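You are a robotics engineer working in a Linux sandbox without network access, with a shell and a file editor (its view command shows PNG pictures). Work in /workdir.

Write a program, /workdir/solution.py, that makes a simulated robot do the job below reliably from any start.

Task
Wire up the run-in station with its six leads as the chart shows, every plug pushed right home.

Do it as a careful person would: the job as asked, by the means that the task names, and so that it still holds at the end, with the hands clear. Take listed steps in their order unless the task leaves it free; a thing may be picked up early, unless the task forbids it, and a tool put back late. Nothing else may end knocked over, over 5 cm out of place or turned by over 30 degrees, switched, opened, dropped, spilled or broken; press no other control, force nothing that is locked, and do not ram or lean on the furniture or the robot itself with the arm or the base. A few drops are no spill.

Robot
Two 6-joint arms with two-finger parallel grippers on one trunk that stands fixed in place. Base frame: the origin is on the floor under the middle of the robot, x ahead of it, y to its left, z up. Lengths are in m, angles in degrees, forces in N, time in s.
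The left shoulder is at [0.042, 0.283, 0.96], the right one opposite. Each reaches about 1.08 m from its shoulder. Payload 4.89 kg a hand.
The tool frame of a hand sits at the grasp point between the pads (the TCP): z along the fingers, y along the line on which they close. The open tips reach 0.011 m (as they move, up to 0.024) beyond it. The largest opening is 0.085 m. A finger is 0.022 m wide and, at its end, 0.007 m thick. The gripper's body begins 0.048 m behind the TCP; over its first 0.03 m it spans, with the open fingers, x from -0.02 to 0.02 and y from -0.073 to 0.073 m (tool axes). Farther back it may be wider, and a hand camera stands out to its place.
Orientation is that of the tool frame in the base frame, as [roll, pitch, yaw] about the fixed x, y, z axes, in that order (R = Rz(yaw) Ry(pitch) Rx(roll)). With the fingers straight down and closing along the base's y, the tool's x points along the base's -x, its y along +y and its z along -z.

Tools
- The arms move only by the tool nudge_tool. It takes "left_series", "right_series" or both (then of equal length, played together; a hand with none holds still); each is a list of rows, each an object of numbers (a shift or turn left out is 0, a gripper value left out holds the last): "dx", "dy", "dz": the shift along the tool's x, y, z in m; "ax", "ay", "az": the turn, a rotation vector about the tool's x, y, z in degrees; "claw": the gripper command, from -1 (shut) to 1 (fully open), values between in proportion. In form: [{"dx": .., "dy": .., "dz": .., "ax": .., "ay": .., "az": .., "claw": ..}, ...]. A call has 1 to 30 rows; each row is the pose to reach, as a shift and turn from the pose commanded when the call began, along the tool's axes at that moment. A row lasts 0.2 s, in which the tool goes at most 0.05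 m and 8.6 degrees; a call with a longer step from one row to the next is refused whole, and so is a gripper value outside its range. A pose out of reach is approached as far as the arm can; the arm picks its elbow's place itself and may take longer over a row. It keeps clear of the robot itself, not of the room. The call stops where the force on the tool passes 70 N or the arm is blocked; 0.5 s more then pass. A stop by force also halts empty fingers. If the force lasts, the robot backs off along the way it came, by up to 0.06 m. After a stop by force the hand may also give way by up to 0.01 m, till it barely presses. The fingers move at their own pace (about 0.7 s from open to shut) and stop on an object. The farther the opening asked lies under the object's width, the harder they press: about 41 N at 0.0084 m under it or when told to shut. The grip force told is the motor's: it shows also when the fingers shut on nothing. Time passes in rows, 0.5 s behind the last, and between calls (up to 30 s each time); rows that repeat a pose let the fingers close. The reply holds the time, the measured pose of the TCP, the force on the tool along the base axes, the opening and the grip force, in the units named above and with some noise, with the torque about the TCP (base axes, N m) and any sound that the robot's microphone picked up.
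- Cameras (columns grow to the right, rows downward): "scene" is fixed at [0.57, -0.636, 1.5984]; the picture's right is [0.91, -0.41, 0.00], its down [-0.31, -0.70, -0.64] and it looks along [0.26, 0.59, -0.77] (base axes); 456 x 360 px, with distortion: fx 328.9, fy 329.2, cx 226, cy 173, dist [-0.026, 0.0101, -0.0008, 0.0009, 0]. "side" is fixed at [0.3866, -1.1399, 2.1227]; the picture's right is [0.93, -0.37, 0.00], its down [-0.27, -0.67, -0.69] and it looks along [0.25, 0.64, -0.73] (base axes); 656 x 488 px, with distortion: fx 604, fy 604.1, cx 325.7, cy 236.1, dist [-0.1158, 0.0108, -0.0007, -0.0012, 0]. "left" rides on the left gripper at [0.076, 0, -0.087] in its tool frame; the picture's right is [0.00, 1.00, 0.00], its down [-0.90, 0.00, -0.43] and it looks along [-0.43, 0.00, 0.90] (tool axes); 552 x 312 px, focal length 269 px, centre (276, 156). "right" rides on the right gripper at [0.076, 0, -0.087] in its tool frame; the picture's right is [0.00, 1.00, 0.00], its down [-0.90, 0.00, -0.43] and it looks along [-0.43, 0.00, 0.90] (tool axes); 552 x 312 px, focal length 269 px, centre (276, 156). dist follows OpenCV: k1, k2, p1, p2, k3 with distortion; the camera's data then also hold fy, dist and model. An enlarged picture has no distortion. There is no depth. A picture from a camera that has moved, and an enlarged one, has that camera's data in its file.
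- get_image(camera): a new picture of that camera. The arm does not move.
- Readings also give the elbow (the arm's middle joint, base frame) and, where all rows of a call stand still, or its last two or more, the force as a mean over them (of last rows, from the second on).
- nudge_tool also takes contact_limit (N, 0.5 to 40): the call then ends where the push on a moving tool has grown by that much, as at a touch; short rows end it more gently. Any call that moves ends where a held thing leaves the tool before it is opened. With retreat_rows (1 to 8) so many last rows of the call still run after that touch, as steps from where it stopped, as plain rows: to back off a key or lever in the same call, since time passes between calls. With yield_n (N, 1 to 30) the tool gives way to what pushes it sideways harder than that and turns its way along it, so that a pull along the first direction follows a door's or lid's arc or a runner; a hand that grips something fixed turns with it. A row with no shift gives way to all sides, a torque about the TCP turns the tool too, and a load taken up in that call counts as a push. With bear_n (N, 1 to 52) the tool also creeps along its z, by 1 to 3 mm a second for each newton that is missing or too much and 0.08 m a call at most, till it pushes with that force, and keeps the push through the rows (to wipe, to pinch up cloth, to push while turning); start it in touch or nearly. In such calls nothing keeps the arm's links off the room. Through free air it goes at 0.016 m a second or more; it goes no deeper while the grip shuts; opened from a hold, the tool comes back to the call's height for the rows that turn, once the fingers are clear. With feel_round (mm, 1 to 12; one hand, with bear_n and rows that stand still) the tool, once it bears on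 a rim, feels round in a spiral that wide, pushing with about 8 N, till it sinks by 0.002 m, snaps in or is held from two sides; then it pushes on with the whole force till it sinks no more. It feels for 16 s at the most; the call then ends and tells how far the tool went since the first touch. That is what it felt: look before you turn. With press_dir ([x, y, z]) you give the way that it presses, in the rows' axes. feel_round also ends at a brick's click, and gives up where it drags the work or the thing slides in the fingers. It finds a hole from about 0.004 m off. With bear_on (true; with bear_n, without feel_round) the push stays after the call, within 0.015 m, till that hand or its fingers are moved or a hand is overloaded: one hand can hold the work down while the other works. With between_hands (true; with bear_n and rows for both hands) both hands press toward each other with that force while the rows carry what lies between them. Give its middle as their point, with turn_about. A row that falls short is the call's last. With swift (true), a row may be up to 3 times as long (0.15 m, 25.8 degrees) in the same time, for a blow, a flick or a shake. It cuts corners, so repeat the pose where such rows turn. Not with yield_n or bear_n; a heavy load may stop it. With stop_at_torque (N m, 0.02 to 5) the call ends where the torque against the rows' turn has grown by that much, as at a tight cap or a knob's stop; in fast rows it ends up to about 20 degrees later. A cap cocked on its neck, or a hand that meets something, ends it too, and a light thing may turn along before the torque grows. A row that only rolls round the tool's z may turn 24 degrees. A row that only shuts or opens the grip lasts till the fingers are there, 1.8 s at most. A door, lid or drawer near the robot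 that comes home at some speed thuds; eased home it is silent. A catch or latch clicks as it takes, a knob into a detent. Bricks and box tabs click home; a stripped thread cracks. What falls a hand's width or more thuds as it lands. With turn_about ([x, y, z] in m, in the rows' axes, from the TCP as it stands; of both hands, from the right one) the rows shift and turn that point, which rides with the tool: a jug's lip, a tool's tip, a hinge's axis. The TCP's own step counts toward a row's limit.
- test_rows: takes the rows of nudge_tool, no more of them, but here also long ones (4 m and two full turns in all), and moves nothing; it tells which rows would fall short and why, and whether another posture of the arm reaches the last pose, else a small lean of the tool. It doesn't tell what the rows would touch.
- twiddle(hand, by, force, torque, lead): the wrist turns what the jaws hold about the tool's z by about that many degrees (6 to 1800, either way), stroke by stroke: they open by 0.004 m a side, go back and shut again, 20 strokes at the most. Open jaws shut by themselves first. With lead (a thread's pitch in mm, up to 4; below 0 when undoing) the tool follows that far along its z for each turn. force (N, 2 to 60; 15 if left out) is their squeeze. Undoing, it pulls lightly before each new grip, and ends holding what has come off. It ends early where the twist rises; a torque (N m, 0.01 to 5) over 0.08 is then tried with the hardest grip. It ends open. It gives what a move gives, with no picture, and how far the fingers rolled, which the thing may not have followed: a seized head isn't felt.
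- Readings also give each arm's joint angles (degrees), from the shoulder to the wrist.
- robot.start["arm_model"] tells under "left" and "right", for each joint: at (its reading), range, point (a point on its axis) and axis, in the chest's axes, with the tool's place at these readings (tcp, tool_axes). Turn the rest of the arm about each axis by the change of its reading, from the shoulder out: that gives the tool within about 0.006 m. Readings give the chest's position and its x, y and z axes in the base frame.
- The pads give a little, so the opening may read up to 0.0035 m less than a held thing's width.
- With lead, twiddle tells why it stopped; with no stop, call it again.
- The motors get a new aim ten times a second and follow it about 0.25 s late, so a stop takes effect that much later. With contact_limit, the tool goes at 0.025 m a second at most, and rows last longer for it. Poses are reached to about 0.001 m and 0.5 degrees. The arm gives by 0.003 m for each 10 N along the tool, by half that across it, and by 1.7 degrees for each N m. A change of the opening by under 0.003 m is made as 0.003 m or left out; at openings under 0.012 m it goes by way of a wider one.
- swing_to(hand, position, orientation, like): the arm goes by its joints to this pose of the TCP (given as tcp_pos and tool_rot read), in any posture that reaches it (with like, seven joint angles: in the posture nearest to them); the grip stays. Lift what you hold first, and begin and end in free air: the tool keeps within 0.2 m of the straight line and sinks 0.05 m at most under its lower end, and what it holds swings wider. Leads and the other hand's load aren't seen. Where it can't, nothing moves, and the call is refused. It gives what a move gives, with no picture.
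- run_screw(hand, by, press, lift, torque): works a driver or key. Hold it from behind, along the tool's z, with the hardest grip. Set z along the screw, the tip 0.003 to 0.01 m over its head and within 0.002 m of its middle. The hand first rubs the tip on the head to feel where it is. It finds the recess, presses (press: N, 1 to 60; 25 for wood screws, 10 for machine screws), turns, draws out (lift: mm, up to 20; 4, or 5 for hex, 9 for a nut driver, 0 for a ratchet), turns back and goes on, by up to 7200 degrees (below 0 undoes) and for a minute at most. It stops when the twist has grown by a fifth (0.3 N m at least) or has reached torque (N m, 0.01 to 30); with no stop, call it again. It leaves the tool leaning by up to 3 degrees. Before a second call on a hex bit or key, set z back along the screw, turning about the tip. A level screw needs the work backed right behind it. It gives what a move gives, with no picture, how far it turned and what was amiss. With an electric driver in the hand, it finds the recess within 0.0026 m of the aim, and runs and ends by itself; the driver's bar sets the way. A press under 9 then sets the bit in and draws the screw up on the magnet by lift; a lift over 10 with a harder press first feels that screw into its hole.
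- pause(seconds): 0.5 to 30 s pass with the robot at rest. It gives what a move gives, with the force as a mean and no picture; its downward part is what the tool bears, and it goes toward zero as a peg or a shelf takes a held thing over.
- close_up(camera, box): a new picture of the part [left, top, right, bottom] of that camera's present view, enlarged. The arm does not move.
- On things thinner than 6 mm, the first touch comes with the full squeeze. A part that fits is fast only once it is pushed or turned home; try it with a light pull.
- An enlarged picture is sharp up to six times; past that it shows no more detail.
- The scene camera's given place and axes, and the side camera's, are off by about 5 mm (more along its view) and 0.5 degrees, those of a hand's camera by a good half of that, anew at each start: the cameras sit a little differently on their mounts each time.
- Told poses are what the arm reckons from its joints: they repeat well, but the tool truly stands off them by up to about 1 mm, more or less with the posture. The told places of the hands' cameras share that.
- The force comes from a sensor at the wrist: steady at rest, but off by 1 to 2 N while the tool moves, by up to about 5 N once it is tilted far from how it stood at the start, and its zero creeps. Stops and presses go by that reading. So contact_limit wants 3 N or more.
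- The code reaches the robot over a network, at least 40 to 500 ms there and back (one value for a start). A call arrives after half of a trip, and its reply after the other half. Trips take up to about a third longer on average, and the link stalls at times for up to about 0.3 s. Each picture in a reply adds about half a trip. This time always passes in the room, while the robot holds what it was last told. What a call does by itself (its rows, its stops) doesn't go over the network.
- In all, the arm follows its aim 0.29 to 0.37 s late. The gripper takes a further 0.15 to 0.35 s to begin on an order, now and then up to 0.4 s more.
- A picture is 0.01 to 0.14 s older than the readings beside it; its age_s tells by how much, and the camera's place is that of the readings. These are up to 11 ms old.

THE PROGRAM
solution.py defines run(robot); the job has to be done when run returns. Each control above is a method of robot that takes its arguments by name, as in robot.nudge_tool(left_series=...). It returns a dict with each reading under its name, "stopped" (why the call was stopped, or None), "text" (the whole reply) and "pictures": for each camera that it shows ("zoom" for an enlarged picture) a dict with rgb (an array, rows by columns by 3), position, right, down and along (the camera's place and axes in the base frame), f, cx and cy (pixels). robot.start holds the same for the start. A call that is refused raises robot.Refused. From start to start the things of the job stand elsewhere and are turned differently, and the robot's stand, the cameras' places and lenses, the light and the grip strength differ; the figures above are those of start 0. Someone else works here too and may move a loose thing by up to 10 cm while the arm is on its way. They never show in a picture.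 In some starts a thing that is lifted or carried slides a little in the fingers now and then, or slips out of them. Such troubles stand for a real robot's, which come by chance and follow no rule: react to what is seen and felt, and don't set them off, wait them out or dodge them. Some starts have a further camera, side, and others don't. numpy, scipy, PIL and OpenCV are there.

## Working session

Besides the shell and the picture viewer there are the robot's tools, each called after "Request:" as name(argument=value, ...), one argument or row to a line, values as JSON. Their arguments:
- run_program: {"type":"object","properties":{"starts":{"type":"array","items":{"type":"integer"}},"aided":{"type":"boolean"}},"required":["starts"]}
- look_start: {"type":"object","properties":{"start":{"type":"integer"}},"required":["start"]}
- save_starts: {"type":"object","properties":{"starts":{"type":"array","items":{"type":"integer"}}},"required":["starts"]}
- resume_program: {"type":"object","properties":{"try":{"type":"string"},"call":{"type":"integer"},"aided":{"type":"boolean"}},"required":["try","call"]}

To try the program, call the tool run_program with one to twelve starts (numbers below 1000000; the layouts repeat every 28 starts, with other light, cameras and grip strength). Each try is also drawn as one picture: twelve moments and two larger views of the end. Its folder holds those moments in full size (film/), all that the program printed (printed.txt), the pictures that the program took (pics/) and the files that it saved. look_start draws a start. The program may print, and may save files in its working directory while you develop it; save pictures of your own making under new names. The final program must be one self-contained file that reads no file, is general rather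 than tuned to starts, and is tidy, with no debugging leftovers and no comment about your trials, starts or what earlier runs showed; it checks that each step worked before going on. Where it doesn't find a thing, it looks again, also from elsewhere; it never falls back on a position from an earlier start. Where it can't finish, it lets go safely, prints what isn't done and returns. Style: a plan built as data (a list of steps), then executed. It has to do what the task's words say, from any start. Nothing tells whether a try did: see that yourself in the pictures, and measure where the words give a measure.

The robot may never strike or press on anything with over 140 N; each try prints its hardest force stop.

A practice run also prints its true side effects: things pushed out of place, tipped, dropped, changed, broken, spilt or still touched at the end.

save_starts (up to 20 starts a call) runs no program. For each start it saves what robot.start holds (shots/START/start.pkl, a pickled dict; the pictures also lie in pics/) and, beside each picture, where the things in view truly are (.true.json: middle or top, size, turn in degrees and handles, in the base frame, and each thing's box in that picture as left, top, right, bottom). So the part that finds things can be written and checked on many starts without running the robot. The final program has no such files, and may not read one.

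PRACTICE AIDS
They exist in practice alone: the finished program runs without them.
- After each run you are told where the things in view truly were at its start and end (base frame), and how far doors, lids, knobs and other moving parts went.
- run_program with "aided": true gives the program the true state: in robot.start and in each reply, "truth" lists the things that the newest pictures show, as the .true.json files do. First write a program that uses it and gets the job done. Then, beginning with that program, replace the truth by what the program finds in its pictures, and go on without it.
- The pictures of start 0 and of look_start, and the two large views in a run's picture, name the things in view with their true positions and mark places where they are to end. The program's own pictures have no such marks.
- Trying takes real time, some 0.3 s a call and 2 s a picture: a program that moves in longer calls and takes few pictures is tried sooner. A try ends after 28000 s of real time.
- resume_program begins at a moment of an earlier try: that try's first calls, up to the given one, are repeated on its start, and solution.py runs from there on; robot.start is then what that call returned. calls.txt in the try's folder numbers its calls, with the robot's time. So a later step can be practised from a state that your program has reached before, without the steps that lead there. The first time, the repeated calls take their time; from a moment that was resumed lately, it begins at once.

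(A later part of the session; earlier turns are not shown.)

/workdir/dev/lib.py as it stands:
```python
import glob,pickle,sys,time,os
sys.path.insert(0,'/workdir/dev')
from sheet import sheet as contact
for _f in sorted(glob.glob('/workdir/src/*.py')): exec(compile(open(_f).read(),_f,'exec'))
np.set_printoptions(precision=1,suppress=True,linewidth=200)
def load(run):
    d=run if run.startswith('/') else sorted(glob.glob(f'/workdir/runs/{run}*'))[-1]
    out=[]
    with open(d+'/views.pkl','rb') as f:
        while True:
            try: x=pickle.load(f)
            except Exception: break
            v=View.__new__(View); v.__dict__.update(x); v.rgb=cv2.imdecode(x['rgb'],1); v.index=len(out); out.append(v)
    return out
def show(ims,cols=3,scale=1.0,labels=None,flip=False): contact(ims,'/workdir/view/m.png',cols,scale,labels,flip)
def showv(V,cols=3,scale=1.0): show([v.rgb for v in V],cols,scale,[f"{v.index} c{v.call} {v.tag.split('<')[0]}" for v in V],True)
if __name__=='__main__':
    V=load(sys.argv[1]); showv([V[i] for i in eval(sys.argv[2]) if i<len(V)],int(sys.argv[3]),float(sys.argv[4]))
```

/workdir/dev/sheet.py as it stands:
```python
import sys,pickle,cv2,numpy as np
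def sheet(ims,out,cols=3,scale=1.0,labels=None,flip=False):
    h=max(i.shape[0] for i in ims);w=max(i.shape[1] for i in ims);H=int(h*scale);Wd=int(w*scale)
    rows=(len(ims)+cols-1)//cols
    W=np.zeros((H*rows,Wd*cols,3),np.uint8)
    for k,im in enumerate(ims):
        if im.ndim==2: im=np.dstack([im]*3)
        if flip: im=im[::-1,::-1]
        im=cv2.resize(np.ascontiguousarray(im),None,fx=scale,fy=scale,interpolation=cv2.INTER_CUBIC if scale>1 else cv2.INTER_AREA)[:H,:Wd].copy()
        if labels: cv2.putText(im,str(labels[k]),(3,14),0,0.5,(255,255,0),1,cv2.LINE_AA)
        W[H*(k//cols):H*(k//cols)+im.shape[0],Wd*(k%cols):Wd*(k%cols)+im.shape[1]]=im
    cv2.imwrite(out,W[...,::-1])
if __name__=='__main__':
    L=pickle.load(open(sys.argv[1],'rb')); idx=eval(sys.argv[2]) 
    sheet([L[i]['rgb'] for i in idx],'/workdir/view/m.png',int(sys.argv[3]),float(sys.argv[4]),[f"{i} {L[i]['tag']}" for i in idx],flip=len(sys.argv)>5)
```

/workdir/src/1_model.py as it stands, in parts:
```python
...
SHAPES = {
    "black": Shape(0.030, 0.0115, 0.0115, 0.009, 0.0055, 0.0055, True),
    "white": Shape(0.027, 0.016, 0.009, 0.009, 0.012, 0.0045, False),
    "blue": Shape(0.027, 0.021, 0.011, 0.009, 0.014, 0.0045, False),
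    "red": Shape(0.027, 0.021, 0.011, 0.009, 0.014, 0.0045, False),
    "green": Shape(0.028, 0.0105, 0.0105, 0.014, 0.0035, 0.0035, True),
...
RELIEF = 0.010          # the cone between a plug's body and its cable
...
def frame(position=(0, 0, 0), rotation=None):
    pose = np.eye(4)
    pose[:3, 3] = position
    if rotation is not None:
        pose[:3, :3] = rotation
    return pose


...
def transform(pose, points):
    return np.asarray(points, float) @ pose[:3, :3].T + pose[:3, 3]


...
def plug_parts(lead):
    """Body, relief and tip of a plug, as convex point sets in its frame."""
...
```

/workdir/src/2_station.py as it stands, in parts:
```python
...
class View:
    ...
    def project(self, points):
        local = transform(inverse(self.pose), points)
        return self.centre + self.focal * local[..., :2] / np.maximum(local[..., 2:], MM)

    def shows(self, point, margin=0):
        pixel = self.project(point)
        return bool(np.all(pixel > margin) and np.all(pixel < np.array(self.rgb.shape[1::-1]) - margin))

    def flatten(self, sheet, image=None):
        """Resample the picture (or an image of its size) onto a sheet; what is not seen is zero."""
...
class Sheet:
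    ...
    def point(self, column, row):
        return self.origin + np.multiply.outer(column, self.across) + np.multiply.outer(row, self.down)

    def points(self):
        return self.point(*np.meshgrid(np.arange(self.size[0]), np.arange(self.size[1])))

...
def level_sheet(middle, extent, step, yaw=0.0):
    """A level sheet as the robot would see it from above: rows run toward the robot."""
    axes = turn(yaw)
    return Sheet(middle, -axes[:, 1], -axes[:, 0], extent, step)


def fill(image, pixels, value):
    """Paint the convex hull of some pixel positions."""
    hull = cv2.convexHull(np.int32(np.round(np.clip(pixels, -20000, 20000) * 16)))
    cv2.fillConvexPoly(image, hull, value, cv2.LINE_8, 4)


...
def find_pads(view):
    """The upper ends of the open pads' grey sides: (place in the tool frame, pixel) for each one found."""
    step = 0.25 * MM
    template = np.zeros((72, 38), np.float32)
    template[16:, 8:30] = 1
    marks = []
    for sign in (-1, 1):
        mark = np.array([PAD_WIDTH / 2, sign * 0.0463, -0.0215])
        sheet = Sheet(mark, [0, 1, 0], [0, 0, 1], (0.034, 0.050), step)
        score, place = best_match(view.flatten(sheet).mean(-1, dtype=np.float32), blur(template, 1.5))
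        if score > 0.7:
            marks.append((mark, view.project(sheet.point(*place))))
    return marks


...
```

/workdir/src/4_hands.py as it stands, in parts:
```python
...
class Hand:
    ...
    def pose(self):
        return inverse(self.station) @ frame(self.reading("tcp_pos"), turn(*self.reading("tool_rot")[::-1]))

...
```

Request:
run_program(
  starts=[28,29,32,33,34,35,36,37,38,42,49,55],
  aided=true,
)

```text
start 28: the program ran to its end; ended at 100 s after 62 calls; force stops 0; side effects: none; picture: runs/014_start28/film.png
truly, at the start (base frame, m): black station lead middle [0.689, 0.108, 0.743]; black lead plug middle [0.699, 0.373, 0.746], turned -2.0 degrees; black lead plug middle [0.678, -0.157, 0.746], turned 178.0 degrees; white station lead middle [0.78, 0.182, 0.742]; white lead plug middle [0.812, 0.446, 0.744], turned -7.0 degrees; white lead plug middle [0.747, -0.081, 0.744], turned 173.0 degrees; blue station lead middle [0.851, -0.172, 0.743]; blue lead plug middle [0.847, 0.094, 0.745], turned 1.0 degrees; blue lead plug middle [0.855, -0.437, 0.745], turned -179.0 degrees; red station lead middle [0.825, 0.058, 0.743]; red lead plug middle [0.859, 0.322, 0.745], turned -7.0 degrees; red lead plug middle [0.795, -0.206, 0.745], turned 173.0 degrees; green station lead middle [0.87, -0.087, 0.743]; green lead plug middle [0.862, 0.181, 0.745], turned 1.0 degrees; green lead plug middle [0.876, -0.354, 0.745], turned -179.0 degrees; yellow station lead middle [0.726, -0.096, 0.743]
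truly, at the end (base frame, m): black station lead middle [0.689, 0.108, 0.743]; black lead plug middle [0.699, 0.373, 0.746], turned -2.0 degrees; black lead plug middle [0.678, -0.157, 0.746], turned 178.0 degrees; white station lead middle [0.78, 0.182, 0.742]; white lead plug middle [0.812, 0.446, 0.744], turned -7.0 degrees; white lead plug middle [0.747, -0.081, 0.744], turned 173.0 degrees; blue station lead middle [0.851, -0.172, 0.743]; blue lead plug middle [0.847, 0.094, 0.745], turned 1.0 degrees; blue lead plug middle [0.855, -0.437, 0.745], turned -179.0 degrees; red station lead middle [0.825, 0.058, 0.743]; red lead plug middle [0.859, 0.322, 0.745], turned -7.0 degrees; red lead plug middle [0.795, -0.206, 0.745], turned 173.0 degrees; green station lead middle [0.87, -0.087, 0.743]; green lead plug middle [0.862, 0.181, 0.745], turned 1.0 degrees; green lead plug middle [0.876, -0.354, 0.745], turned -179.0 degrees; yellow station lead middle [0.726, -0.096, 0.743]
real 65 cpu 3

start 29: the program ran to its end; ended at 102 s after 62 calls; force stops 0; side effects: none; picture: runs/014_start29/film.png
truly, at the start (base frame, m): black station lead middle [0.677, 0.075, 0.743]; black lead plug middle [0.665, 0.339, 0.746], turned 3.0 degrees; black lead plug middle [0.689, -0.19, 0.746], turned -177.0 degrees; white station lead middle [0.762, 0.107, 0.743]; white lead plug middle [0.792, 0.371, 0.744], turned -2.0 degrees; white lead plug middle [0.732, -0.156, 0.744], turned 174.0 degrees; blue station lead middle [0.773, -0.066, 0.744]; blue lead plug middle [0.752, 0.198, 0.745], turned 4.0 degrees; blue lead plug middle [0.78, -0.331, 0.745], turned 176.0 degrees; red station lead middle [0.778, 0.162, 0.744]; red lead plug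 middle [0.751, 0.426, 0.745], turned 5.0 degrees; red lead plug middle [0.798, -0.103, 0.748], turned -176.0 degrees; green station lead middle [0.809, -0.171, 0.743]; green lead plug middle [0.813, 0.098, 0.745], turned -2.0 degrees; green lead plug middle [0.8, -0.438, 0.745], turned 174.0 degrees; yellow station lead middle [0.766, 0.0, 0.743]
truly, at the end (base frame, m): black station lead middle [0.677, 0.075, 0.743]; black lead plug middle [0.665, 0.339, 0.746], turned 3.0 degrees; black lead plug middle [0.689, -0.19, 0.746], turned -177.0 degrees; white station lead middle [0.762, 0.107, 0.743]; white lead plug middle [0.792, 0.371, 0.744], turned -2.0 degrees; white lead plug middle [0.732, -0.156, 0.744], turned 174.0 degrees; blue station lead middle [0.773, -0.066, 0.744]; blue lead plug middle [0.752, 0.198, 0.745], turned 4.0 degrees; blue lead plug middle [0.78, -0.331, 0.745], turned 176.0 degrees; red station lead middle [0.778, 0.162, 0.744]; red lead plug middle [0.751, 0.426, 0.745], turned 5.0 degrees; red lead plug middle [0.798, -0.103, 0.748], turned -176.0 degrees; green station lead middle [0.809, -0.171, 0.743]; green lead plug middle [0.813, 0.098, 0.745], turned -2.0 degrees; green lead plug middle [0.8, -0.438, 0.745], turned 174.0 degrees; yellow station lead middle [0.766, 0.0, 0.743]
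real 65 cpu 3

start 32: the program ran to its end; ended at 118 s after 62 calls; force stops 0; side effects: none; picture: runs/014_start32/film.png
truly, at the start (base frame, m): black station lead middle [0.628, 0.044, 0.743]; black lead plug middle [0.623, 0.309, 0.746], turned 1.0 degrees; black lead plug middle [0.63, -0.221, 0.746], turned -179.0 degrees; white station lead middle [0.783, 0.071, 0.743]; white lead plug middle [0.759, 0.335, 0.744], turned 6.0 degrees; white lead plug middle [0.797, -0.194, 0.747], turned -177.0 degrees; blue station lead middle [0.773, -0.198, 0.743]; blue lead plug middle [0.758, 0.066, 0.745], turned 8.0 degrees; blue lead plug middle [0.771, -0.464, 0.745], turned 179.0 degrees; red station lead middle [0.807, -0.103, 0.743]; red lead plug middle [0.825, 0.161, 0.745], turned -4.0 degrees; red lead plug middle [0.755, -0.362, 0.746], turned 163.0 degrees; green station lead middle [0.8, -0.242, 0.744]; green lead plug middle [0.724, 0.008, 0.745], turned 33.0 degrees; green lead plug middle [0.812, -0.508, 0.745], turned 179.0 degrees; yellow station lead middle [0.699, -0.262, 0.743]
truly, at the end (base frame, m): black station lead middle [0.628, 0.044, 0.743]; black lead plug middle [0.623, 0.309, 0.746], turned 1.0 degrees; black lead plug middle [0.63, -0.221, 0.746], turned -179.0 degrees; white station lead middle [0.783, 0.071, 0.743]; white lead plug middle [0.759, 0.335, 0.744], turned 6.0 degrees; white lead plug middle [0.797, -0.194, 0.747], turned -177.0 degrees; blue station lead middle [0.773, -0.198, 0.743]; blue lead plug middle [0.758, 0.066, 0.745], turned 8.0 degrees; blue lead plug middle [0.771, -0.464, 0.745], turned 179.0 degrees; red station lead middle [0.807, -0.103, 0.743]; red lead plug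 middle [0.825, 0.161, 0.745], turned -4.0 degrees; red lead plug middle [0.755, -0.362, 0.746], turned 163.0 degrees; green station lead middle [0.8, -0.242, 0.744]; green lead plug middle [0.724, 0.008, 0.745], turned 33.0 degrees; green lead plug middle [0.812, -0.508, 0.745], turned 179.0 degrees; yellow station lead middle [0.699, -0.262, 0.743]
real 75 cpu 3

start 33: the program ran to its end; ended at 126 s after 64 calls; force stops 0; side effects: none; picture: runs/014_start33/film.png
truly, at the start (base frame, m): black station lead middle [0.672, 0.036, 0.743]; black lead plug middle [0.665, 0.301, 0.746], turned 2.0 degrees; black lead plug middle [0.685, -0.229, 0.746], turned -178.0 degrees; white station lead middle [0.699, 0.181, 0.743]; white lead plug middle [0.7, 0.447, 0.744], turned -3.0 degrees; white lead plug middle [0.721, -0.082, 0.745], turned -171.0 degrees; blue station lead middle [0.814, -0.161, 0.743]; blue lead plug middle [0.827, 0.104, 0.745], turned -2.0 degrees; blue lead plug middle [0.809, -0.427, 0.745], turned 179.0 degrees; red station lead middle [0.787, 0.069, 0.746]; red lead plug middle [0.765, 0.333, 0.745], turned 6.0 degrees; red lead plug middle [0.822, -0.191, 0.747], turned -160.0 degrees; green station lead middle [0.803, -0.226, 0.758]; green lead plug middle [0.894, -0.017, 0.811], turned 124.0 degrees; green lead plug middle [0.788, -0.487, 0.745], turned 177.0 degrees; yellow station lead middle [0.71, -0.061, 0.743]
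truly, at the end (base frame, m): black station lead middle [0.672, 0.036, 0.743]; black lead plug middle [0.665, 0.301, 0.746], turned 2.0 degrees; black lead plug middle [0.685, -0.229, 0.746], turned -178.0 degrees; white station lead middle [0.699, 0.181, 0.743]; white lead plug middle [0.7, 0.447, 0.744], turned -3.0 degrees; white lead plug middle [0.721, -0.082, 0.745], turned -171.0 degrees; blue station lead middle [0.814, -0.161, 0.743]; blue lead plug middle [0.827, 0.104, 0.745], turned -2.0 degrees; blue lead plug middle [0.809, -0.427, 0.745], turned 179.0 degrees; red station lead middle [0.787, 0.069, 0.746]; red lead plug middle [0.765, 0.333, 0.745], turned 6.0 degrees; red lead plug middle [0.822, -0.191, 0.747], turned -160.0 degrees; green station lead middle [0.803, -0.226, 0.758]; green lead plug middle [0.894, -0.017, 0.811], turned 124.0 degrees; green lead plug middle [0.788, -0.487, 0.745], turned 177.0 degrees; yellow station lead middle [0.71, -0.061, 0.743]
real 80 cpu 3

start 34: the program ran to its end; ended at 128 s after 61 calls; force stops 0; side effects: none; picture: runs/014_start34/film.png
truly, at the start (base frame, m): black station lead middle [0.632, 0.268, 0.743]; black lead plug middle [0.64, 0.533, 0.746], turned -2.0 degrees; black lead plug middle [0.623, 0.003, 0.746], turned 178.0 degrees; white station lead middle [0.71, 0.128, 0.742]; white lead plug middle [0.654, 0.378, 0.744], turned -9.0 degrees; white lead plug middle [0.745, -0.127, 0.744], turned 173.0 degrees; blue station lead middle [0.784, -0.057, 0.743]; blue lead plug middle [0.824, 0.205, 0.746], turned -15.0 degrees; blue lead plug middle [0.761, -0.321, 0.745], turned 172.0 degrees; red station lead middle [0.81, 0.261, 0.743]; red lead plug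 middle [0.801, 0.526, 0.745], turned 2.0 degrees; red lead plug middle [0.819, -0.004, 0.745], turned -178.0 degrees; green station lead middle [0.785, -0.132, 0.747]; green lead plug middle [0.829, 0.13, 0.745], turned 0.0 degrees; green lead plug middle [0.73, -0.393, 0.745], turned 171.0 degrees; yellow station lead middle [0.683, 0.057, 0.744]
truly, at the end (base frame, m): black station lead middle [0.632, 0.268, 0.743]; black lead plug middle [0.64, 0.533, 0.746], turned -2.0 degrees; black lead plug middle [0.623, 0.003, 0.746], turned 178.0 degrees; white station lead middle [0.71, 0.128, 0.742]; white lead plug middle [0.654, 0.378, 0.744], turned -9.0 degrees; white lead plug middle [0.745, -0.127, 0.744], turned 173.0 degrees; blue station lead middle [0.784, -0.057, 0.743]; blue lead plug middle [0.824, 0.205, 0.746], turned -15.0 degrees; blue lead plug middle [0.761, -0.321, 0.745], turned 172.0 degrees; red station lead middle [0.81, 0.261, 0.743]; red lead plug middle [0.801, 0.526, 0.745], turned 2.0 degrees; red lead plug middle [0.819, -0.004, 0.745], turned -178.0 degrees; green station lead middle [0.785, -0.132, 0.747]; green lead plug middle [0.829, 0.13, 0.745], turned 0.0 degrees; green lead plug middle [0.73, -0.393, 0.745], turned 171.0 degrees; yellow station lead middle [0.683, 0.057, 0.744]
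real 79 cpu 3

start 35: the program ran to its end; ended at 101 s after 62 calls; force stops 0; side effects: none; picture: runs/014_start35/film.png
truly, at the start (base frame, m): black station lead middle [0.693, 0.231, 0.743]; black lead plug middle [0.745, 0.491, 0.746], turned -9.0 degrees; black lead plug middle [0.64, -0.029, 0.746], turned 169.0 degrees; white station lead middle [0.749, 0.183, 0.743]; white lead plug middle [0.701, 0.443, 0.744], turned 6.0 degrees; white lead plug middle [0.815, -0.074, 0.744], turned -169.0 degrees; blue station lead middle [0.765, -0.103, 0.743]; blue lead plug middle [0.8, 0.16, 0.745], turned -10.0 degrees; blue lead plug middle [0.74, -0.367, 0.745], turned 175.0 degrees; red station lead middle [0.734, 0.052, 0.743]; red lead plug middle [0.704, 0.315, 0.748], turned 9.0 degrees; red lead plug middle [0.74, -0.213, 0.747], turned 179.0 degrees; green station lead middle [0.749, -0.015, 0.744]; green lead plug middle [0.779, 0.248, 0.745], turned 0.0 degrees; green lead plug middle [0.722, -0.278, 0.745], turned -174.0 degrees; yellow station lead middle [0.671, -0.182, 0.744]
truly, at the end (base frame, m): black station lead middle [0.693, 0.231, 0.743]; black lead plug middle [0.745, 0.491, 0.746], turned -9.0 degrees; black lead plug middle [0.64, -0.029, 0.746], turned 169.0 degrees; white station lead middle [0.749, 0.183, 0.743]; white lead plug middle [0.701, 0.443, 0.744], turned 6.0 degrees; white lead plug middle [0.815, -0.074, 0.744], turned -169.0 degrees; blue station lead middle [0.765, -0.103, 0.743]; blue lead plug middle [0.8, 0.16, 0.745], turned -10.0 degrees; blue lead plug middle [0.74, -0.367, 0.745], turned 175.0 degrees; red station lead middle [0.734, 0.052, 0.743]; red lead plug middle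 [0.704, 0.315, 0.748], turned 9.0 degrees; red lead plug middle [0.74, -0.213, 0.747], turned 179.0 degrees; green station lead middle [0.749, -0.015, 0.744]; green lead plug middle [0.779, 0.248, 0.745], turned 0.0 degrees; green lead plug middle [0.722, -0.278, 0.745], turned -174.0 degrees; yellow station lead middle [0.671, -0.182, 0.744]
real 67 cpu 3

start 36: the program ran to its end; ended at 104 s after 62 calls; force stops 0; side effects: none; picture: runs/014_start36/film.png
truly, at the start (base frame, m): black station lead middle [0.632, 0.057, 0.743]; black lead plug middle [0.65, 0.32, 0.746], turned -4.0 degrees; black lead plug middle [0.611, -0.205, 0.746], turned -176.0 degrees; white station lead middle [0.726, -0.091, 0.742]; white lead plug middle [0.702, 0.173, 0.744], turned 5.0 degrees; white lead plug middle [0.75, -0.356, 0.744], turned -175.0 degrees; blue station lead middle [0.797, -0.283, 0.743]; blue lead plug middle [0.81, -0.019, 0.747], turned -7.0 degrees; blue lead plug middle [0.814, -0.547, 0.745], turned -176.0 degrees; red station lead middle [0.787, 0.042, 0.743]; red lead plug middle [0.749, 0.305, 0.745], turned 5.0 degrees; red lead plug middle [0.813, -0.219, 0.747], turned 173.0 degrees; green station lead middle [0.826, -0.188, 0.743]; green lead plug middle [0.822, 0.08, 0.745], turned 1.0 degrees; green lead plug middle [0.828, -0.456, 0.745], turned -179.0 degrees; yellow station lead middle [0.63, -0.171, 0.744]
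truly, at the end (base frame, m): black station lead middle [0.632, 0.057, 0.743]; black lead plug middle [0.65, 0.32, 0.746], turned -4.0 degrees; black lead plug middle [0.611, -0.205, 0.746], turned -176.0 degrees; white station lead middle [0.726, -0.091, 0.742]; white lead plug middle [0.702, 0.173, 0.744], turned 5.0 degrees; white lead plug middle [0.75, -0.356, 0.744], turned -175.0 degrees; blue station lead middle [0.797, -0.283, 0.743]; blue lead plug middle [0.81, -0.019, 0.747], turned -7.0 degrees; blue lead plug middle [0.814, -0.547, 0.745], turned -176.0 degrees; red station lead middle [0.787, 0.042, 0.743]; red lead plug middle [0.749, 0.305, 0.745], turned 5.0 degrees; red lead plug middle [0.813, -0.219, 0.747], turned 173.0 degrees; green station lead middle [0.826, -0.188, 0.743]; green lead plug middle [0.822, 0.08, 0.745], turned 1.0 degrees; green lead plug middle [0.828, -0.456, 0.745], turned -179.0 degrees; yellow station lead middle [0.63, -0.171, 0.744]
real 69 cpu 3

start 37: the program ran to its end; ended at 134 s after 62 calls; force stops 0; side effects: none; picture: runs/014_start37/film.png
truly, at the start (base frame, m): black station lead middle [0.735, 0.032, 0.745]; black lead plug middle [0.842, 0.252, 0.75], turned -54.0 degrees; black lead plug middle [0.734, -0.226, 0.746], turned -177.0 degrees; white station lead middle [0.721, 0.11, 0.742]; white lead plug middle [0.695, 0.374, 0.744], turned 6.0 degrees; white lead plug middle [0.739, -0.155, 0.744], turned -172.0 degrees; blue station lead middle [0.838, -0.123, 0.743]; blue lead plug middle [0.861, 0.142, 0.748], turned -5.0 degrees; blue lead plug middle [0.819, -0.388, 0.745], turned 176.0 degrees; red station lead middle [0.856, 0.076, 0.743]; red lead plug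 middle [0.834, 0.341, 0.745], turned 4.0 degrees; red lead plug middle [0.876, -0.189, 0.745], turned -179.0 degrees; green station lead middle [0.835, -0.249, 0.744]; green lead plug middle [0.675, -0.07, 0.746], turned 72.0 degrees; green lead plug middle [0.885, -0.503, 0.746], turned -176.0 degrees; yellow station lead middle [0.701, -0.111, 0.743]
truly, at the end (base frame, m): black station lead middle [0.735, 0.032, 0.745]; black lead plug middle [0.842, 0.252, 0.75], turned -54.0 degrees; black lead plug middle [0.734, -0.226, 0.746], turned -177.0 degrees; white station lead middle [0.721, 0.11, 0.742]; white lead plug middle [0.695, 0.374, 0.744], turned 6.0 degrees; white lead plug middle [0.739, -0.155, 0.744], turned -172.0 degrees; blue station lead middle [0.838, -0.123, 0.743]; blue lead plug middle [0.861, 0.142, 0.748], turned -5.0 degrees; blue lead plug middle [0.819, -0.388, 0.745], turned 176.0 degrees; red station lead middle [0.856, 0.076, 0.743]; red lead plug middle [0.834, 0.341, 0.745], turned 4.0 degrees; red lead plug middle [0.876, -0.189, 0.745], turned -179.0 degrees; green station lead middle [0.835, -0.249, 0.744]; green lead plug middle [0.675, -0.07, 0.746], turned 72.0 degrees; green lead plug middle [0.885, -0.503, 0.746], turned -176.0 degrees; yellow station lead middle [0.701, -0.111, 0.743]
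real 81 cpu 3

start 38: the program ran to its end; ended at 104 s after 62 calls; force stops 0; side effects: none; picture: runs/014_start38/film.png
truly, at the start (base frame, m): black station lead middle [0.646, 0.153, 0.743]; black lead plug middle [0.656, 0.417, 0.746], turned -2.0 degrees; black lead plug middle [0.635, -0.112, 0.746], turned 178.0 degrees; white station lead middle [0.768, 0.134, 0.742]; white lead plug middle [0.718, 0.395, 0.744], turned 11.0 degrees; white lead plug middle [0.823, -0.125, 0.744], turned -170.0 degrees; blue station lead middle [0.784, -0.095, 0.744]; blue lead plug middle [0.819, 0.163, 0.745], turned -17.0 degrees; blue lead plug middle [0.819, -0.354, 0.746], turned -168.0 degrees; red station lead middle [0.774, 0.187, 0.743]; red lead plug middle [0.788, 0.45, 0.745], turned -5.0 degrees; red lead plug middle [0.745, -0.076, 0.745], turned 174.0 degrees; green station lead middle [0.801, -0.242, 0.743]; green lead plug middle [0.804, 0.024, 0.746], turned -1.0 degrees; green lead plug middle [0.803, -0.506, 0.746], turned -170.0 degrees; yellow station lead middle [0.684, -0.012, 0.743]
truly, at the end (base frame, m): black station lead middle [0.646, 0.153, 0.743]; black lead plug middle [0.656, 0.417, 0.746], turned -2.0 degrees; black lead plug middle [0.635, -0.112, 0.746], turned 178.0 degrees; white station lead middle [0.768, 0.134, 0.742]; white lead plug middle [0.718, 0.395, 0.744], turned 11.0 degrees; white lead plug middle [0.823, -0.125, 0.744], turned -170.0 degrees; blue station lead middle [0.784, -0.095, 0.744]; blue lead plug middle [0.819, 0.163, 0.745], turned -17.0 degrees; blue lead plug middle [0.819, -0.354, 0.746], turned -168.0 degrees; red station lead middle [0.774, 0.187, 0.743]; red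 lead plug middle [0.788, 0.45, 0.745], turned -5.0 degrees; red lead plug middle [0.745, -0.076, 0.745], turned 174.0 degrees; green station lead middle [0.801, -0.242, 0.743]; green lead plug middle [0.804, 0.024, 0.746], turned -1.0 degrees; green lead plug middle [0.803, -0.506, 0.746], turned -170.0 degrees; yellow station lead middle [0.684, -0.012, 0.743]
real 68 cpu 3

start 42: the program ran to its end; ended at 96 s after 58 calls; force stops 0; side effects: none; picture: runs/014_start42/film.png
truly, at the start (base frame, m): black station lead middle [0.741, -0.12, 0.743]; black lead plug middle [0.699, 0.142, 0.746], turned 9.0 degrees; black lead plug middle [0.781, -0.382, 0.746], turned -171.0 degrees; white station lead middle [0.845, -0.012, 0.761]; white lead plug middle [0.824, 0.246, 0.744], turned 1.0 degrees; white lead plug middle [0.935, -0.237, 0.811], turned -136.0 degrees; blue station lead middle [0.867, -0.242, 0.743]; blue lead plug middle [0.862, 0.023, 0.745], turned 2.0 degrees; blue lead plug middle [0.862, -0.508, 0.745], turned 177.0 degrees; red station lead middle [0.832, 0.004, 0.744]; red lead plug middle [0.871, 0.257, 0.745], turned 12.0 degrees; red lead plug middle [0.79, -0.252, 0.745], turned 174.0 degrees; green station lead middle [0.862, -0.345, 0.743]; green lead plug middle [0.875, -0.079, 0.745], turned 3.0 degrees; green lead plug middle [0.838, -0.611, 0.745], turned 178.0 degrees; yellow station lead middle [0.686, -0.235, 0.743]
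truly, at the end (base frame, m): black station lead middle [0.741, -0.12, 0.743]; black lead plug middle [0.699, 0.142, 0.746], turned 9.0 degrees; black lead plug middle [0.781, -0.382, 0.746], turned -171.0 degrees; white station lead middle [0.845, -0.012, 0.761]; white lead plug middle [0.824, 0.246, 0.744], turned 1.0 degrees; white lead plug middle [0.935, -0.237, 0.811], turned -136.0 degrees; blue station lead middle [0.867, -0.242, 0.743]; blue lead plug middle [0.862, 0.023, 0.745], turned 2.0 degrees; blue lead plug middle [0.862, -0.508, 0.745], turned 177.0 degrees; red station lead middle [0.832, 0.004, 0.744]; red lead plug middle [0.871, 0.257, 0.745], turned 12.0 degrees; red lead plug middle [0.79, -0.252, 0.745], turned 174.0 degrees; green station lead middle [0.862, -0.345, 0.743]; green lead plug middle [0.875, -0.079, 0.745], turned 3.0 degrees; green lead plug middle [0.838, -0.611, 0.745], turned 178.0 degrees; yellow station lead middle [0.686, -0.235, 0.743]
real 60 cpu 2

start 49: the program ran to its end; ended at 108 s after 62 calls; force stops 0; side effects: none; picture: runs/014_start49/film.png
truly, at the start (base frame, m): black station lead middle [0.617, 0.194, 0.743]; black lead plug middle [0.613, 0.459, 0.746], turned 1.0 degrees; black lead plug middle [0.621, -0.071, 0.746], turned -179.0 degrees; white station lead middle [0.805, 0.149, 0.742]; white lead plug middle [0.794, 0.414, 0.744], turned -1.0 degrees; white lead plug middle [0.81, -0.116, 0.744], turned -180.0 degrees; blue station lead middle [0.782, -0.031, 0.743]; blue lead plug middle [0.777, 0.233, 0.745], turned -3.0 degrees; blue lead plug middle [0.779, -0.295, 0.745], turned -179.0 degrees; red station lead middle [0.682, 0.12, 0.743]; red lead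 plug middle [0.735, 0.38, 0.745], turned -12.0 degrees; red lead plug middle [0.629, -0.14, 0.745], turned 168.0 degrees; green station lead middle [0.787, 0.042, 0.744]; green lead plug middle [0.831, 0.301, 0.745], turned 3.0 degrees; green lead plug middle [0.727, -0.216, 0.745], turned 171.0 degrees; yellow station lead middle [0.699, -0.113, 0.743]
truly, at the end (base frame, m): black station lead middle [0.617, 0.194, 0.743]; black lead plug middle [0.613, 0.459, 0.746], turned 1.0 degrees; black lead plug middle [0.621, -0.071, 0.746], turned -179.0 degrees; white station lead middle [0.805, 0.149, 0.742]; white lead plug middle [0.794, 0.414, 0.744], turned -1.0 degrees; white lead plug middle [0.81, -0.116, 0.744], turned -180.0 degrees; blue station lead middle [0.782, -0.031, 0.743]; blue lead plug middle [0.777, 0.233, 0.745], turned -3.0 degrees; blue lead plug middle [0.779, -0.295, 0.745], turned -179.0 degrees; red station lead middle [0.682, 0.12, 0.743]; red lead plug middle [0.735, 0.38, 0.745], turned -12.0 degrees; red lead plug middle [0.629, -0.14, 0.745], turned 168.0 degrees; green station lead middle [0.787, 0.042, 0.744]; green lead plug middle [0.831, 0.301, 0.745], turned 3.0 degrees; green lead plug middle [0.727, -0.216, 0.745], turned 171.0 degrees; yellow station lead middle [0.699, -0.113, 0.743]
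real 69 cpu 3

start 55: the program ran to its end; ended at 108 s after 62 calls; force stops 0; side effects: none; picture: runs/014_start55/film.png
truly, at the start (base frame, m): black station lead middle [0.733, 0.269, 0.743]; black lead plug middle [0.77, 0.531, 0.746], turned -9.0 degrees; black lead plug middle [0.685, 0.009, 0.746], turned 169.0 degrees; white station lead middle [0.772, 0.211, 0.743]; white lead plug middle [0.828, 0.469, 0.744], turned -10.0 degrees; white lead plug middle [0.735, -0.05, 0.752], turned 178.0 degrees; blue station lead middle [0.826, -0.076, 0.743]; blue lead plug middle [0.846, 0.189, 0.745], turned -5.0 degrees; blue lead plug middle [0.805, -0.341, 0.745], turned 175.0 degrees; red station lead middle [0.775, 0.099, 0.744]; red lead plug middle [0.822, 0.358, 0.747], turned -4.0 degrees; red lead plug middle [0.706, -0.157, 0.745], turned 168.0 degrees; green station lead middle [0.772, 0.017, 0.744]; green lead plug middle [0.75, 0.284, 0.745], turned 3.0 degrees; green lead plug middle [0.781, -0.251, 0.745], turned -178.0 degrees; yellow station lead middle [0.728, -0.079, 0.743]
truly, at the end (base frame, m): black station lead middle [0.733, 0.269, 0.743]; black lead plug middle [0.77, 0.531, 0.746], turned -9.0 degrees; black lead plug middle [0.685, 0.009, 0.746], turned 169.0 degrees; white station lead middle [0.772, 0.211, 0.743]; white lead plug middle [0.828, 0.469, 0.744], turned -10.0 degrees; white lead plug middle [0.735, -0.05, 0.752], turned 178.0 degrees; blue station lead middle [0.826, -0.076, 0.743]; blue lead plug middle [0.846, 0.189, 0.745], turned -5.0 degrees; blue lead plug middle [0.805, -0.341, 0.745], turned 175.0 degrees; red station lead middle [0.775, 0.099, 0.744]; red lead plug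 middle [0.822, 0.358, 0.747], turned -4.0 degrees; red lead plug middle [0.706, -0.157, 0.745], turned 168.0 degrees; green station lead middle [0.772, 0.017, 0.744]; green lead plug middle [0.75, 0.284, 0.745], turned 3.0 degrees; green lead plug middle [0.781, -0.251, 0.745], turned -178.0 degrees; yellow station lead middle [0.728, -0.079, 0.743]
real 70 cpu 3
```

```bash
cd /workdir && cat runs/014_*/notes.txt runs/013_*/notes.txt | sed 's/[][]//g' | python -c "
import sys,numpy as np
np.set_printoptions(precision=2,suppress=True,linewidth=150)
A=np.array([[float(x) for x in l.split()[3:]] for l in sys.stdin]);print(A[:,2]);print(A.mean(0)[2:],A.std(0)[2:],len(A))"
cat > dev/t2.py <<'E'
from lib import *
ims=[];lab=[]
for d in sorted(glob.glob('/workdir/runs/014_*')):
    V=load(d); T=[v for v in V if v.tag.startswith('look')][:3]
    S=level_sheet([-.09,0,.005],(1.2,.38),.0015); im=np.zeros(S.size[::-1]+(3,),np.uint8); Y=S.points()[...,1]
    for v in T:
        m=abs(Y-v.pose[1,3])<(.17 if abs(v.pose[1,3])<.1 else 1)
        m&=(abs(Y)<.17) if abs(v.pose[1,3])<.1 else (Y*np.sign(v.pose[1,3])>=.17)
        im[m]=v.flatten(S)[m]
    ims.append(im);lab.append(d[-2:])
show(ims,2,1,lab)
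E
cd dev && python t2.py
```

```text
[738.8 738.6 738.5 737.8 738.9 738.6 739.5 739.2 739.7 739.3 738.5 737.4 739.6 739.2 739.2 738.9 738.9 739.4 738.4 738.2 738.5 738.8 738.5 738.5
 738.3 739.  738.4]
[738.76  -1.68  -0.04  -0.54   1.89   1.07  -0.18   0.21] [0.53 8.53 1.17 2.1  3.98 1.34 1.68 1.82] 27
```

View /workdir/view/m.png

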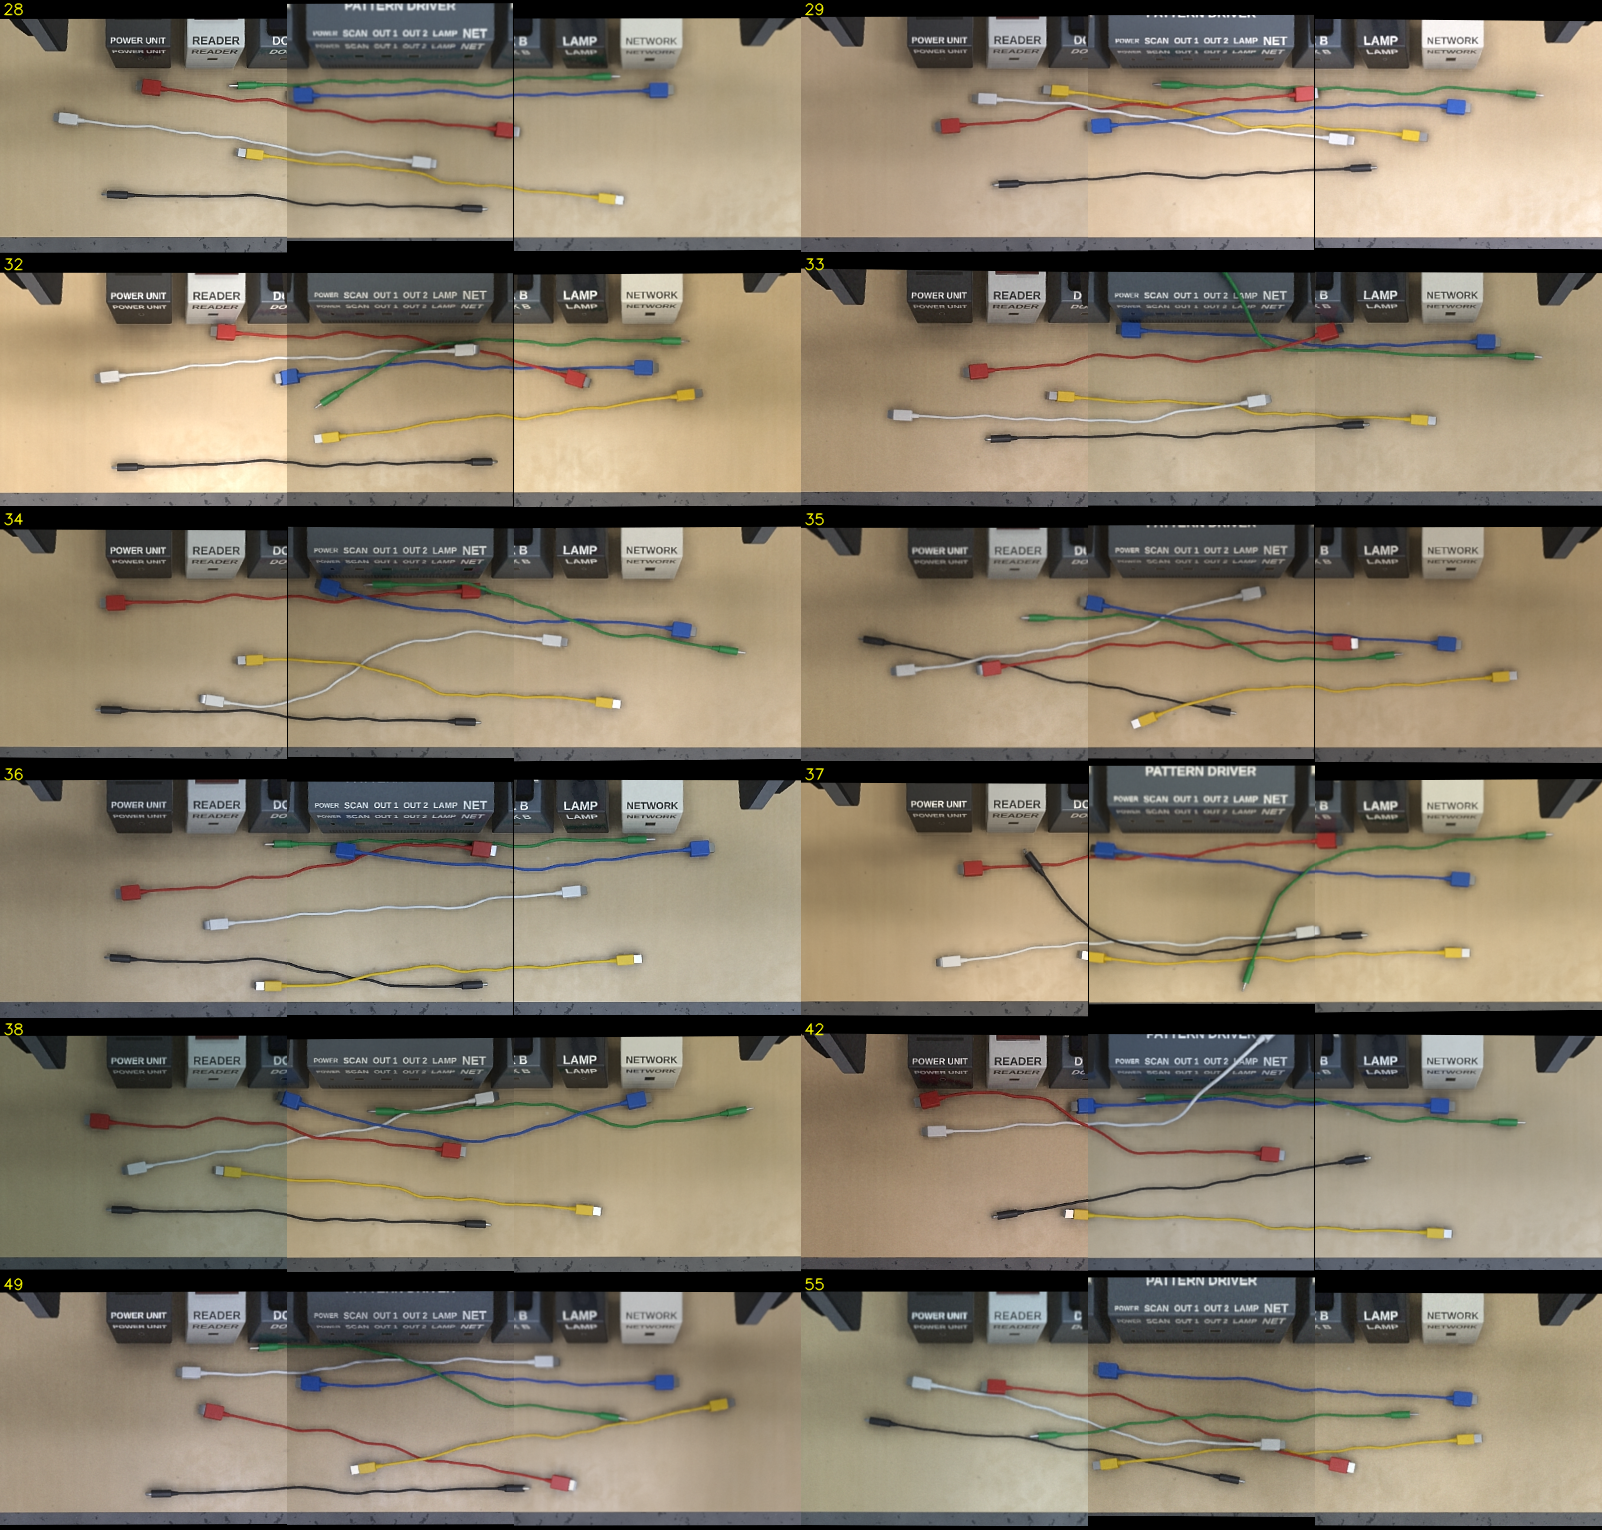

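```bash
cd /workdir && sed -i 's/sign \* 0.0463, -0.0215/sign * 0.0467, -0.0215/' src/2_station.py && cat > dev/t2.py <<'E'
from lib import *
def body_pose(t):
    c=t['name'].split()[0]; sh=SHAPES[c]
    return c, t['pose']@frame([-(sh.tip-RELIEF)/2,0,0])
def feats(rgb):
    l=np.log(rgb.astype(np.float32)+8); return np.stack([l.mean(-1),l[...,0]-l[...,1],l[...,1]-l[...,2]],-1)
F={c:[] for c in SHAPES}; TT=[]
for d in sorted(glob.glob('/workdir/runs/01[34]_*')):
    V=load(d); row={'left':[],'right':[]}
    for v in V:
        if not v.tag.startswith('look'): continue
        f=feats(cv2.GaussianBlur(v.rgb,(0,0),.7))
        m=np.zeros(f.shape[:2],np.uint8)
        S=level_sheet([-.13,v.point[1],0],(.5,.23),.002); fl=v.flatten(S,f); ok=v.flatten(S,np.ones(f.shape[:2],np.float32))>.99
        tab=np.median(fl[ok],0); row[v.side].append(tab); TT.append(fl[ok][::50]-tab)
        for t in v.truth:
            c,P=body_pose(t)
            if not v.shows(P[:3,3],25): continue
            m[:]=0; fill(m,v.project(transform(P,plug_parts(c)[0]*.6)),1)
            S2=level_sheet(P[:3,3]*[1,1,0],(.07,.07),.002); ok2=(v.flatten(S2,np.ones(f.shape[:2],np.float32))>.99)&(S2.points()[...,0]<-.005)
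            if ok2.sum()<20: continue
            loc=np.median(v.flatten(S2,f)[ok2],0)
            x=f[m>0]-[loc[0],tab[1],tab[2]]; F[c].append(x[np.random.randint(len(x),size=40)])
    np.set_printoptions(precision=2)
    print(d[-2:],*[f"{np.mean(r,0)} ±{np.std(r,0)}" for r in row.values() if r])
import matplotlib; matplotlib.use('Agg'); import matplotlib.pyplot as plt
fig,ax=plt.subplots(1,2,figsize=(16,7))
T=np.vstack(TT)[::10]
for c in F:
    if not F[c]: continue
    x=np.vstack(F[c]); col={'white':'gray','yellow':'gold'}.get(c,c)
    ax[0].plot(x[:,1],x[:,2],'.',ms=1,c=col); ax[1].plot(x[:,0],x[:,2],'.',ms=1,c=col)
ax[0].plot(T[:,1],T[:,2],'.',ms=1,c='orange');ax[1].plot(T[:,0],T[:,2],'.',ms=1,c='orange')
for a in ax:a.grid()
plt.tight_layout();plt.savefig('/workdir/view/m.png',dpi=90)
E
cd dev && python t2.py
```

```text
30 [5.01 0.15 0.18] ±[0.07 0.01 0.01]
31 [4.87 0.12 0.19] ±[0.07 0.01 0.02] [4.97 0.08 0.17] ±[0.1  0.   0.01]
28 [5.04 0.08 0.18] ±[0.08 0.01 0.02] [5.07 0.08 0.17] ±[0.05 0.   0.01]
29 [5.08 0.12 0.15] ±[0.11 0.01 0.02] [5.2  0.11 0.14] ±[0.11 0.01 0.01]
32 [5.27 0.13 0.22] ±[0.06 0.   0.02] [5.   0.13 0.25] ±[0.09 0.01 0.02]
33 [4.99 0.13 0.19] ±[0.07 0.01 0.03] [5.02 0.09 0.18] ±[0.06 0.   0.01]
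34 [4.93 0.1  0.21] ±[0.06 0.01 0.02] [5.12 0.1  0.19] ±[0. 0. 0.]
35 [4.85 0.12 0.22] ±[0.09 0.01 0.02] [4.88 0.14 0.23] ±[0.07 0.   0.01]
36 [4.99 0.07 0.14] ±[0.06 0.01 0.02] [5.05 0.04 0.13] ±[0.07 0.   0.01]
37 [4.98 0.13 0.25] ±[0.11 0.01 0.02] [5.03 0.11 0.24] ±[0.08 0.   0.01]
38 [4.71 0.   0.18] ±[0.06 0.01 0.02] [4.94 0.09 0.22] ±[0.08 0.   0.01]
42 [4.92 0.15 0.19] ±[0.07 0.01 0.03] [4.95 0.05 0.11] ±[0.1  0.01 0.02]
49 [4.94 0.09 0.12] ±[0.09 0.01 0.02] [4.99 0.09 0.13] ±[0.05 0.   0.01]
55 [4.89 0.03 0.16] ±[0.1  0.01 0.02] [5.01 0.08 0.19] ±[0.07 0.   0.01]Traceback (most recent call last):
  File "/workdir/dev/t2.py", line 26, in <module>
    import matplotlib; matplotlib.use('Agg'); import matplotlib.pyplot as plt
    ^^^^^^^^^^^^^^^^^
ModuleNotFoundError: No module named 'matplotlib'
```

```bash
cd /workdir/dev && python - <<'E'
s=open('t2.py').read()
s=s[:s.index('import matplotlib')].replace("    print(d[-2:]","    0 and print(d[-2:]")+'''
im=np.full((760,1500,3),255,np.uint8); T=np.vstack(TT)[::10]
COL=dict(black=(0,0,0),white=(150,150,150),red=(255,0,0),blue=(0,0,255),green=(0,170,0),yellow=(220,200,0),table=(255,120,200))
for k in np.arange(-2,2.1,.25):
    for x0 in (350,1250):
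        cv2.line(im,(int(x0+k*250),0),(int(x0+k*250),760),(225,225,225) if k%1 else (160,160,160)) if abs(k)<1.4 or x0>1000 and k<1 else 0
    cv2.line(im,(0,int(400-k*250)),(1500,int(400-k*250)),(225,225,225) if k%1 else (160,160,160))
F['table']=[T]
for c in F:
    if not F[c]: continue
    x=np.vstack(F[c])
    for x0,i in ((350,1),(1250,0)):
        im[np.clip(400-x[:,2]*250,0,759).astype(int),np.clip(x0+x[:,i]*250,0,1499).astype(int)]=COL[c]
    print(c,len(x),np.percentile(x,[2,50,98],axis=0).T.ravel())
show([im],1,1)
'''
open('t2.py','w').write(s)
E
python t2.py
```

```text
black 3880 [-1.26 -0.9  -0.52 -0.15 -0.11 -0.02 -0.3  -0.25 -0.09]
white 3000 [ 0.22  0.31  0.58 -0.13 -0.11 -0.1  -0.23 -0.2  -0.15]
blue 3480 [-0.47 -0.32 -0.13 -0.71 -0.54 -0.39 -0.86 -0.78 -0.68]
red 3400 [-0.64 -0.44 -0.1   0.57  0.83  0.98 -0.21 -0.15 -0.08]
green 3280 [-0.82 -0.45 -0.13 -1.09 -0.82 -0.38  0.15  0.28  0.38]
table 4562 [-0.76 -0.    0.22 -0.24  0.    0.2  -0.23  0.    0.24]
```

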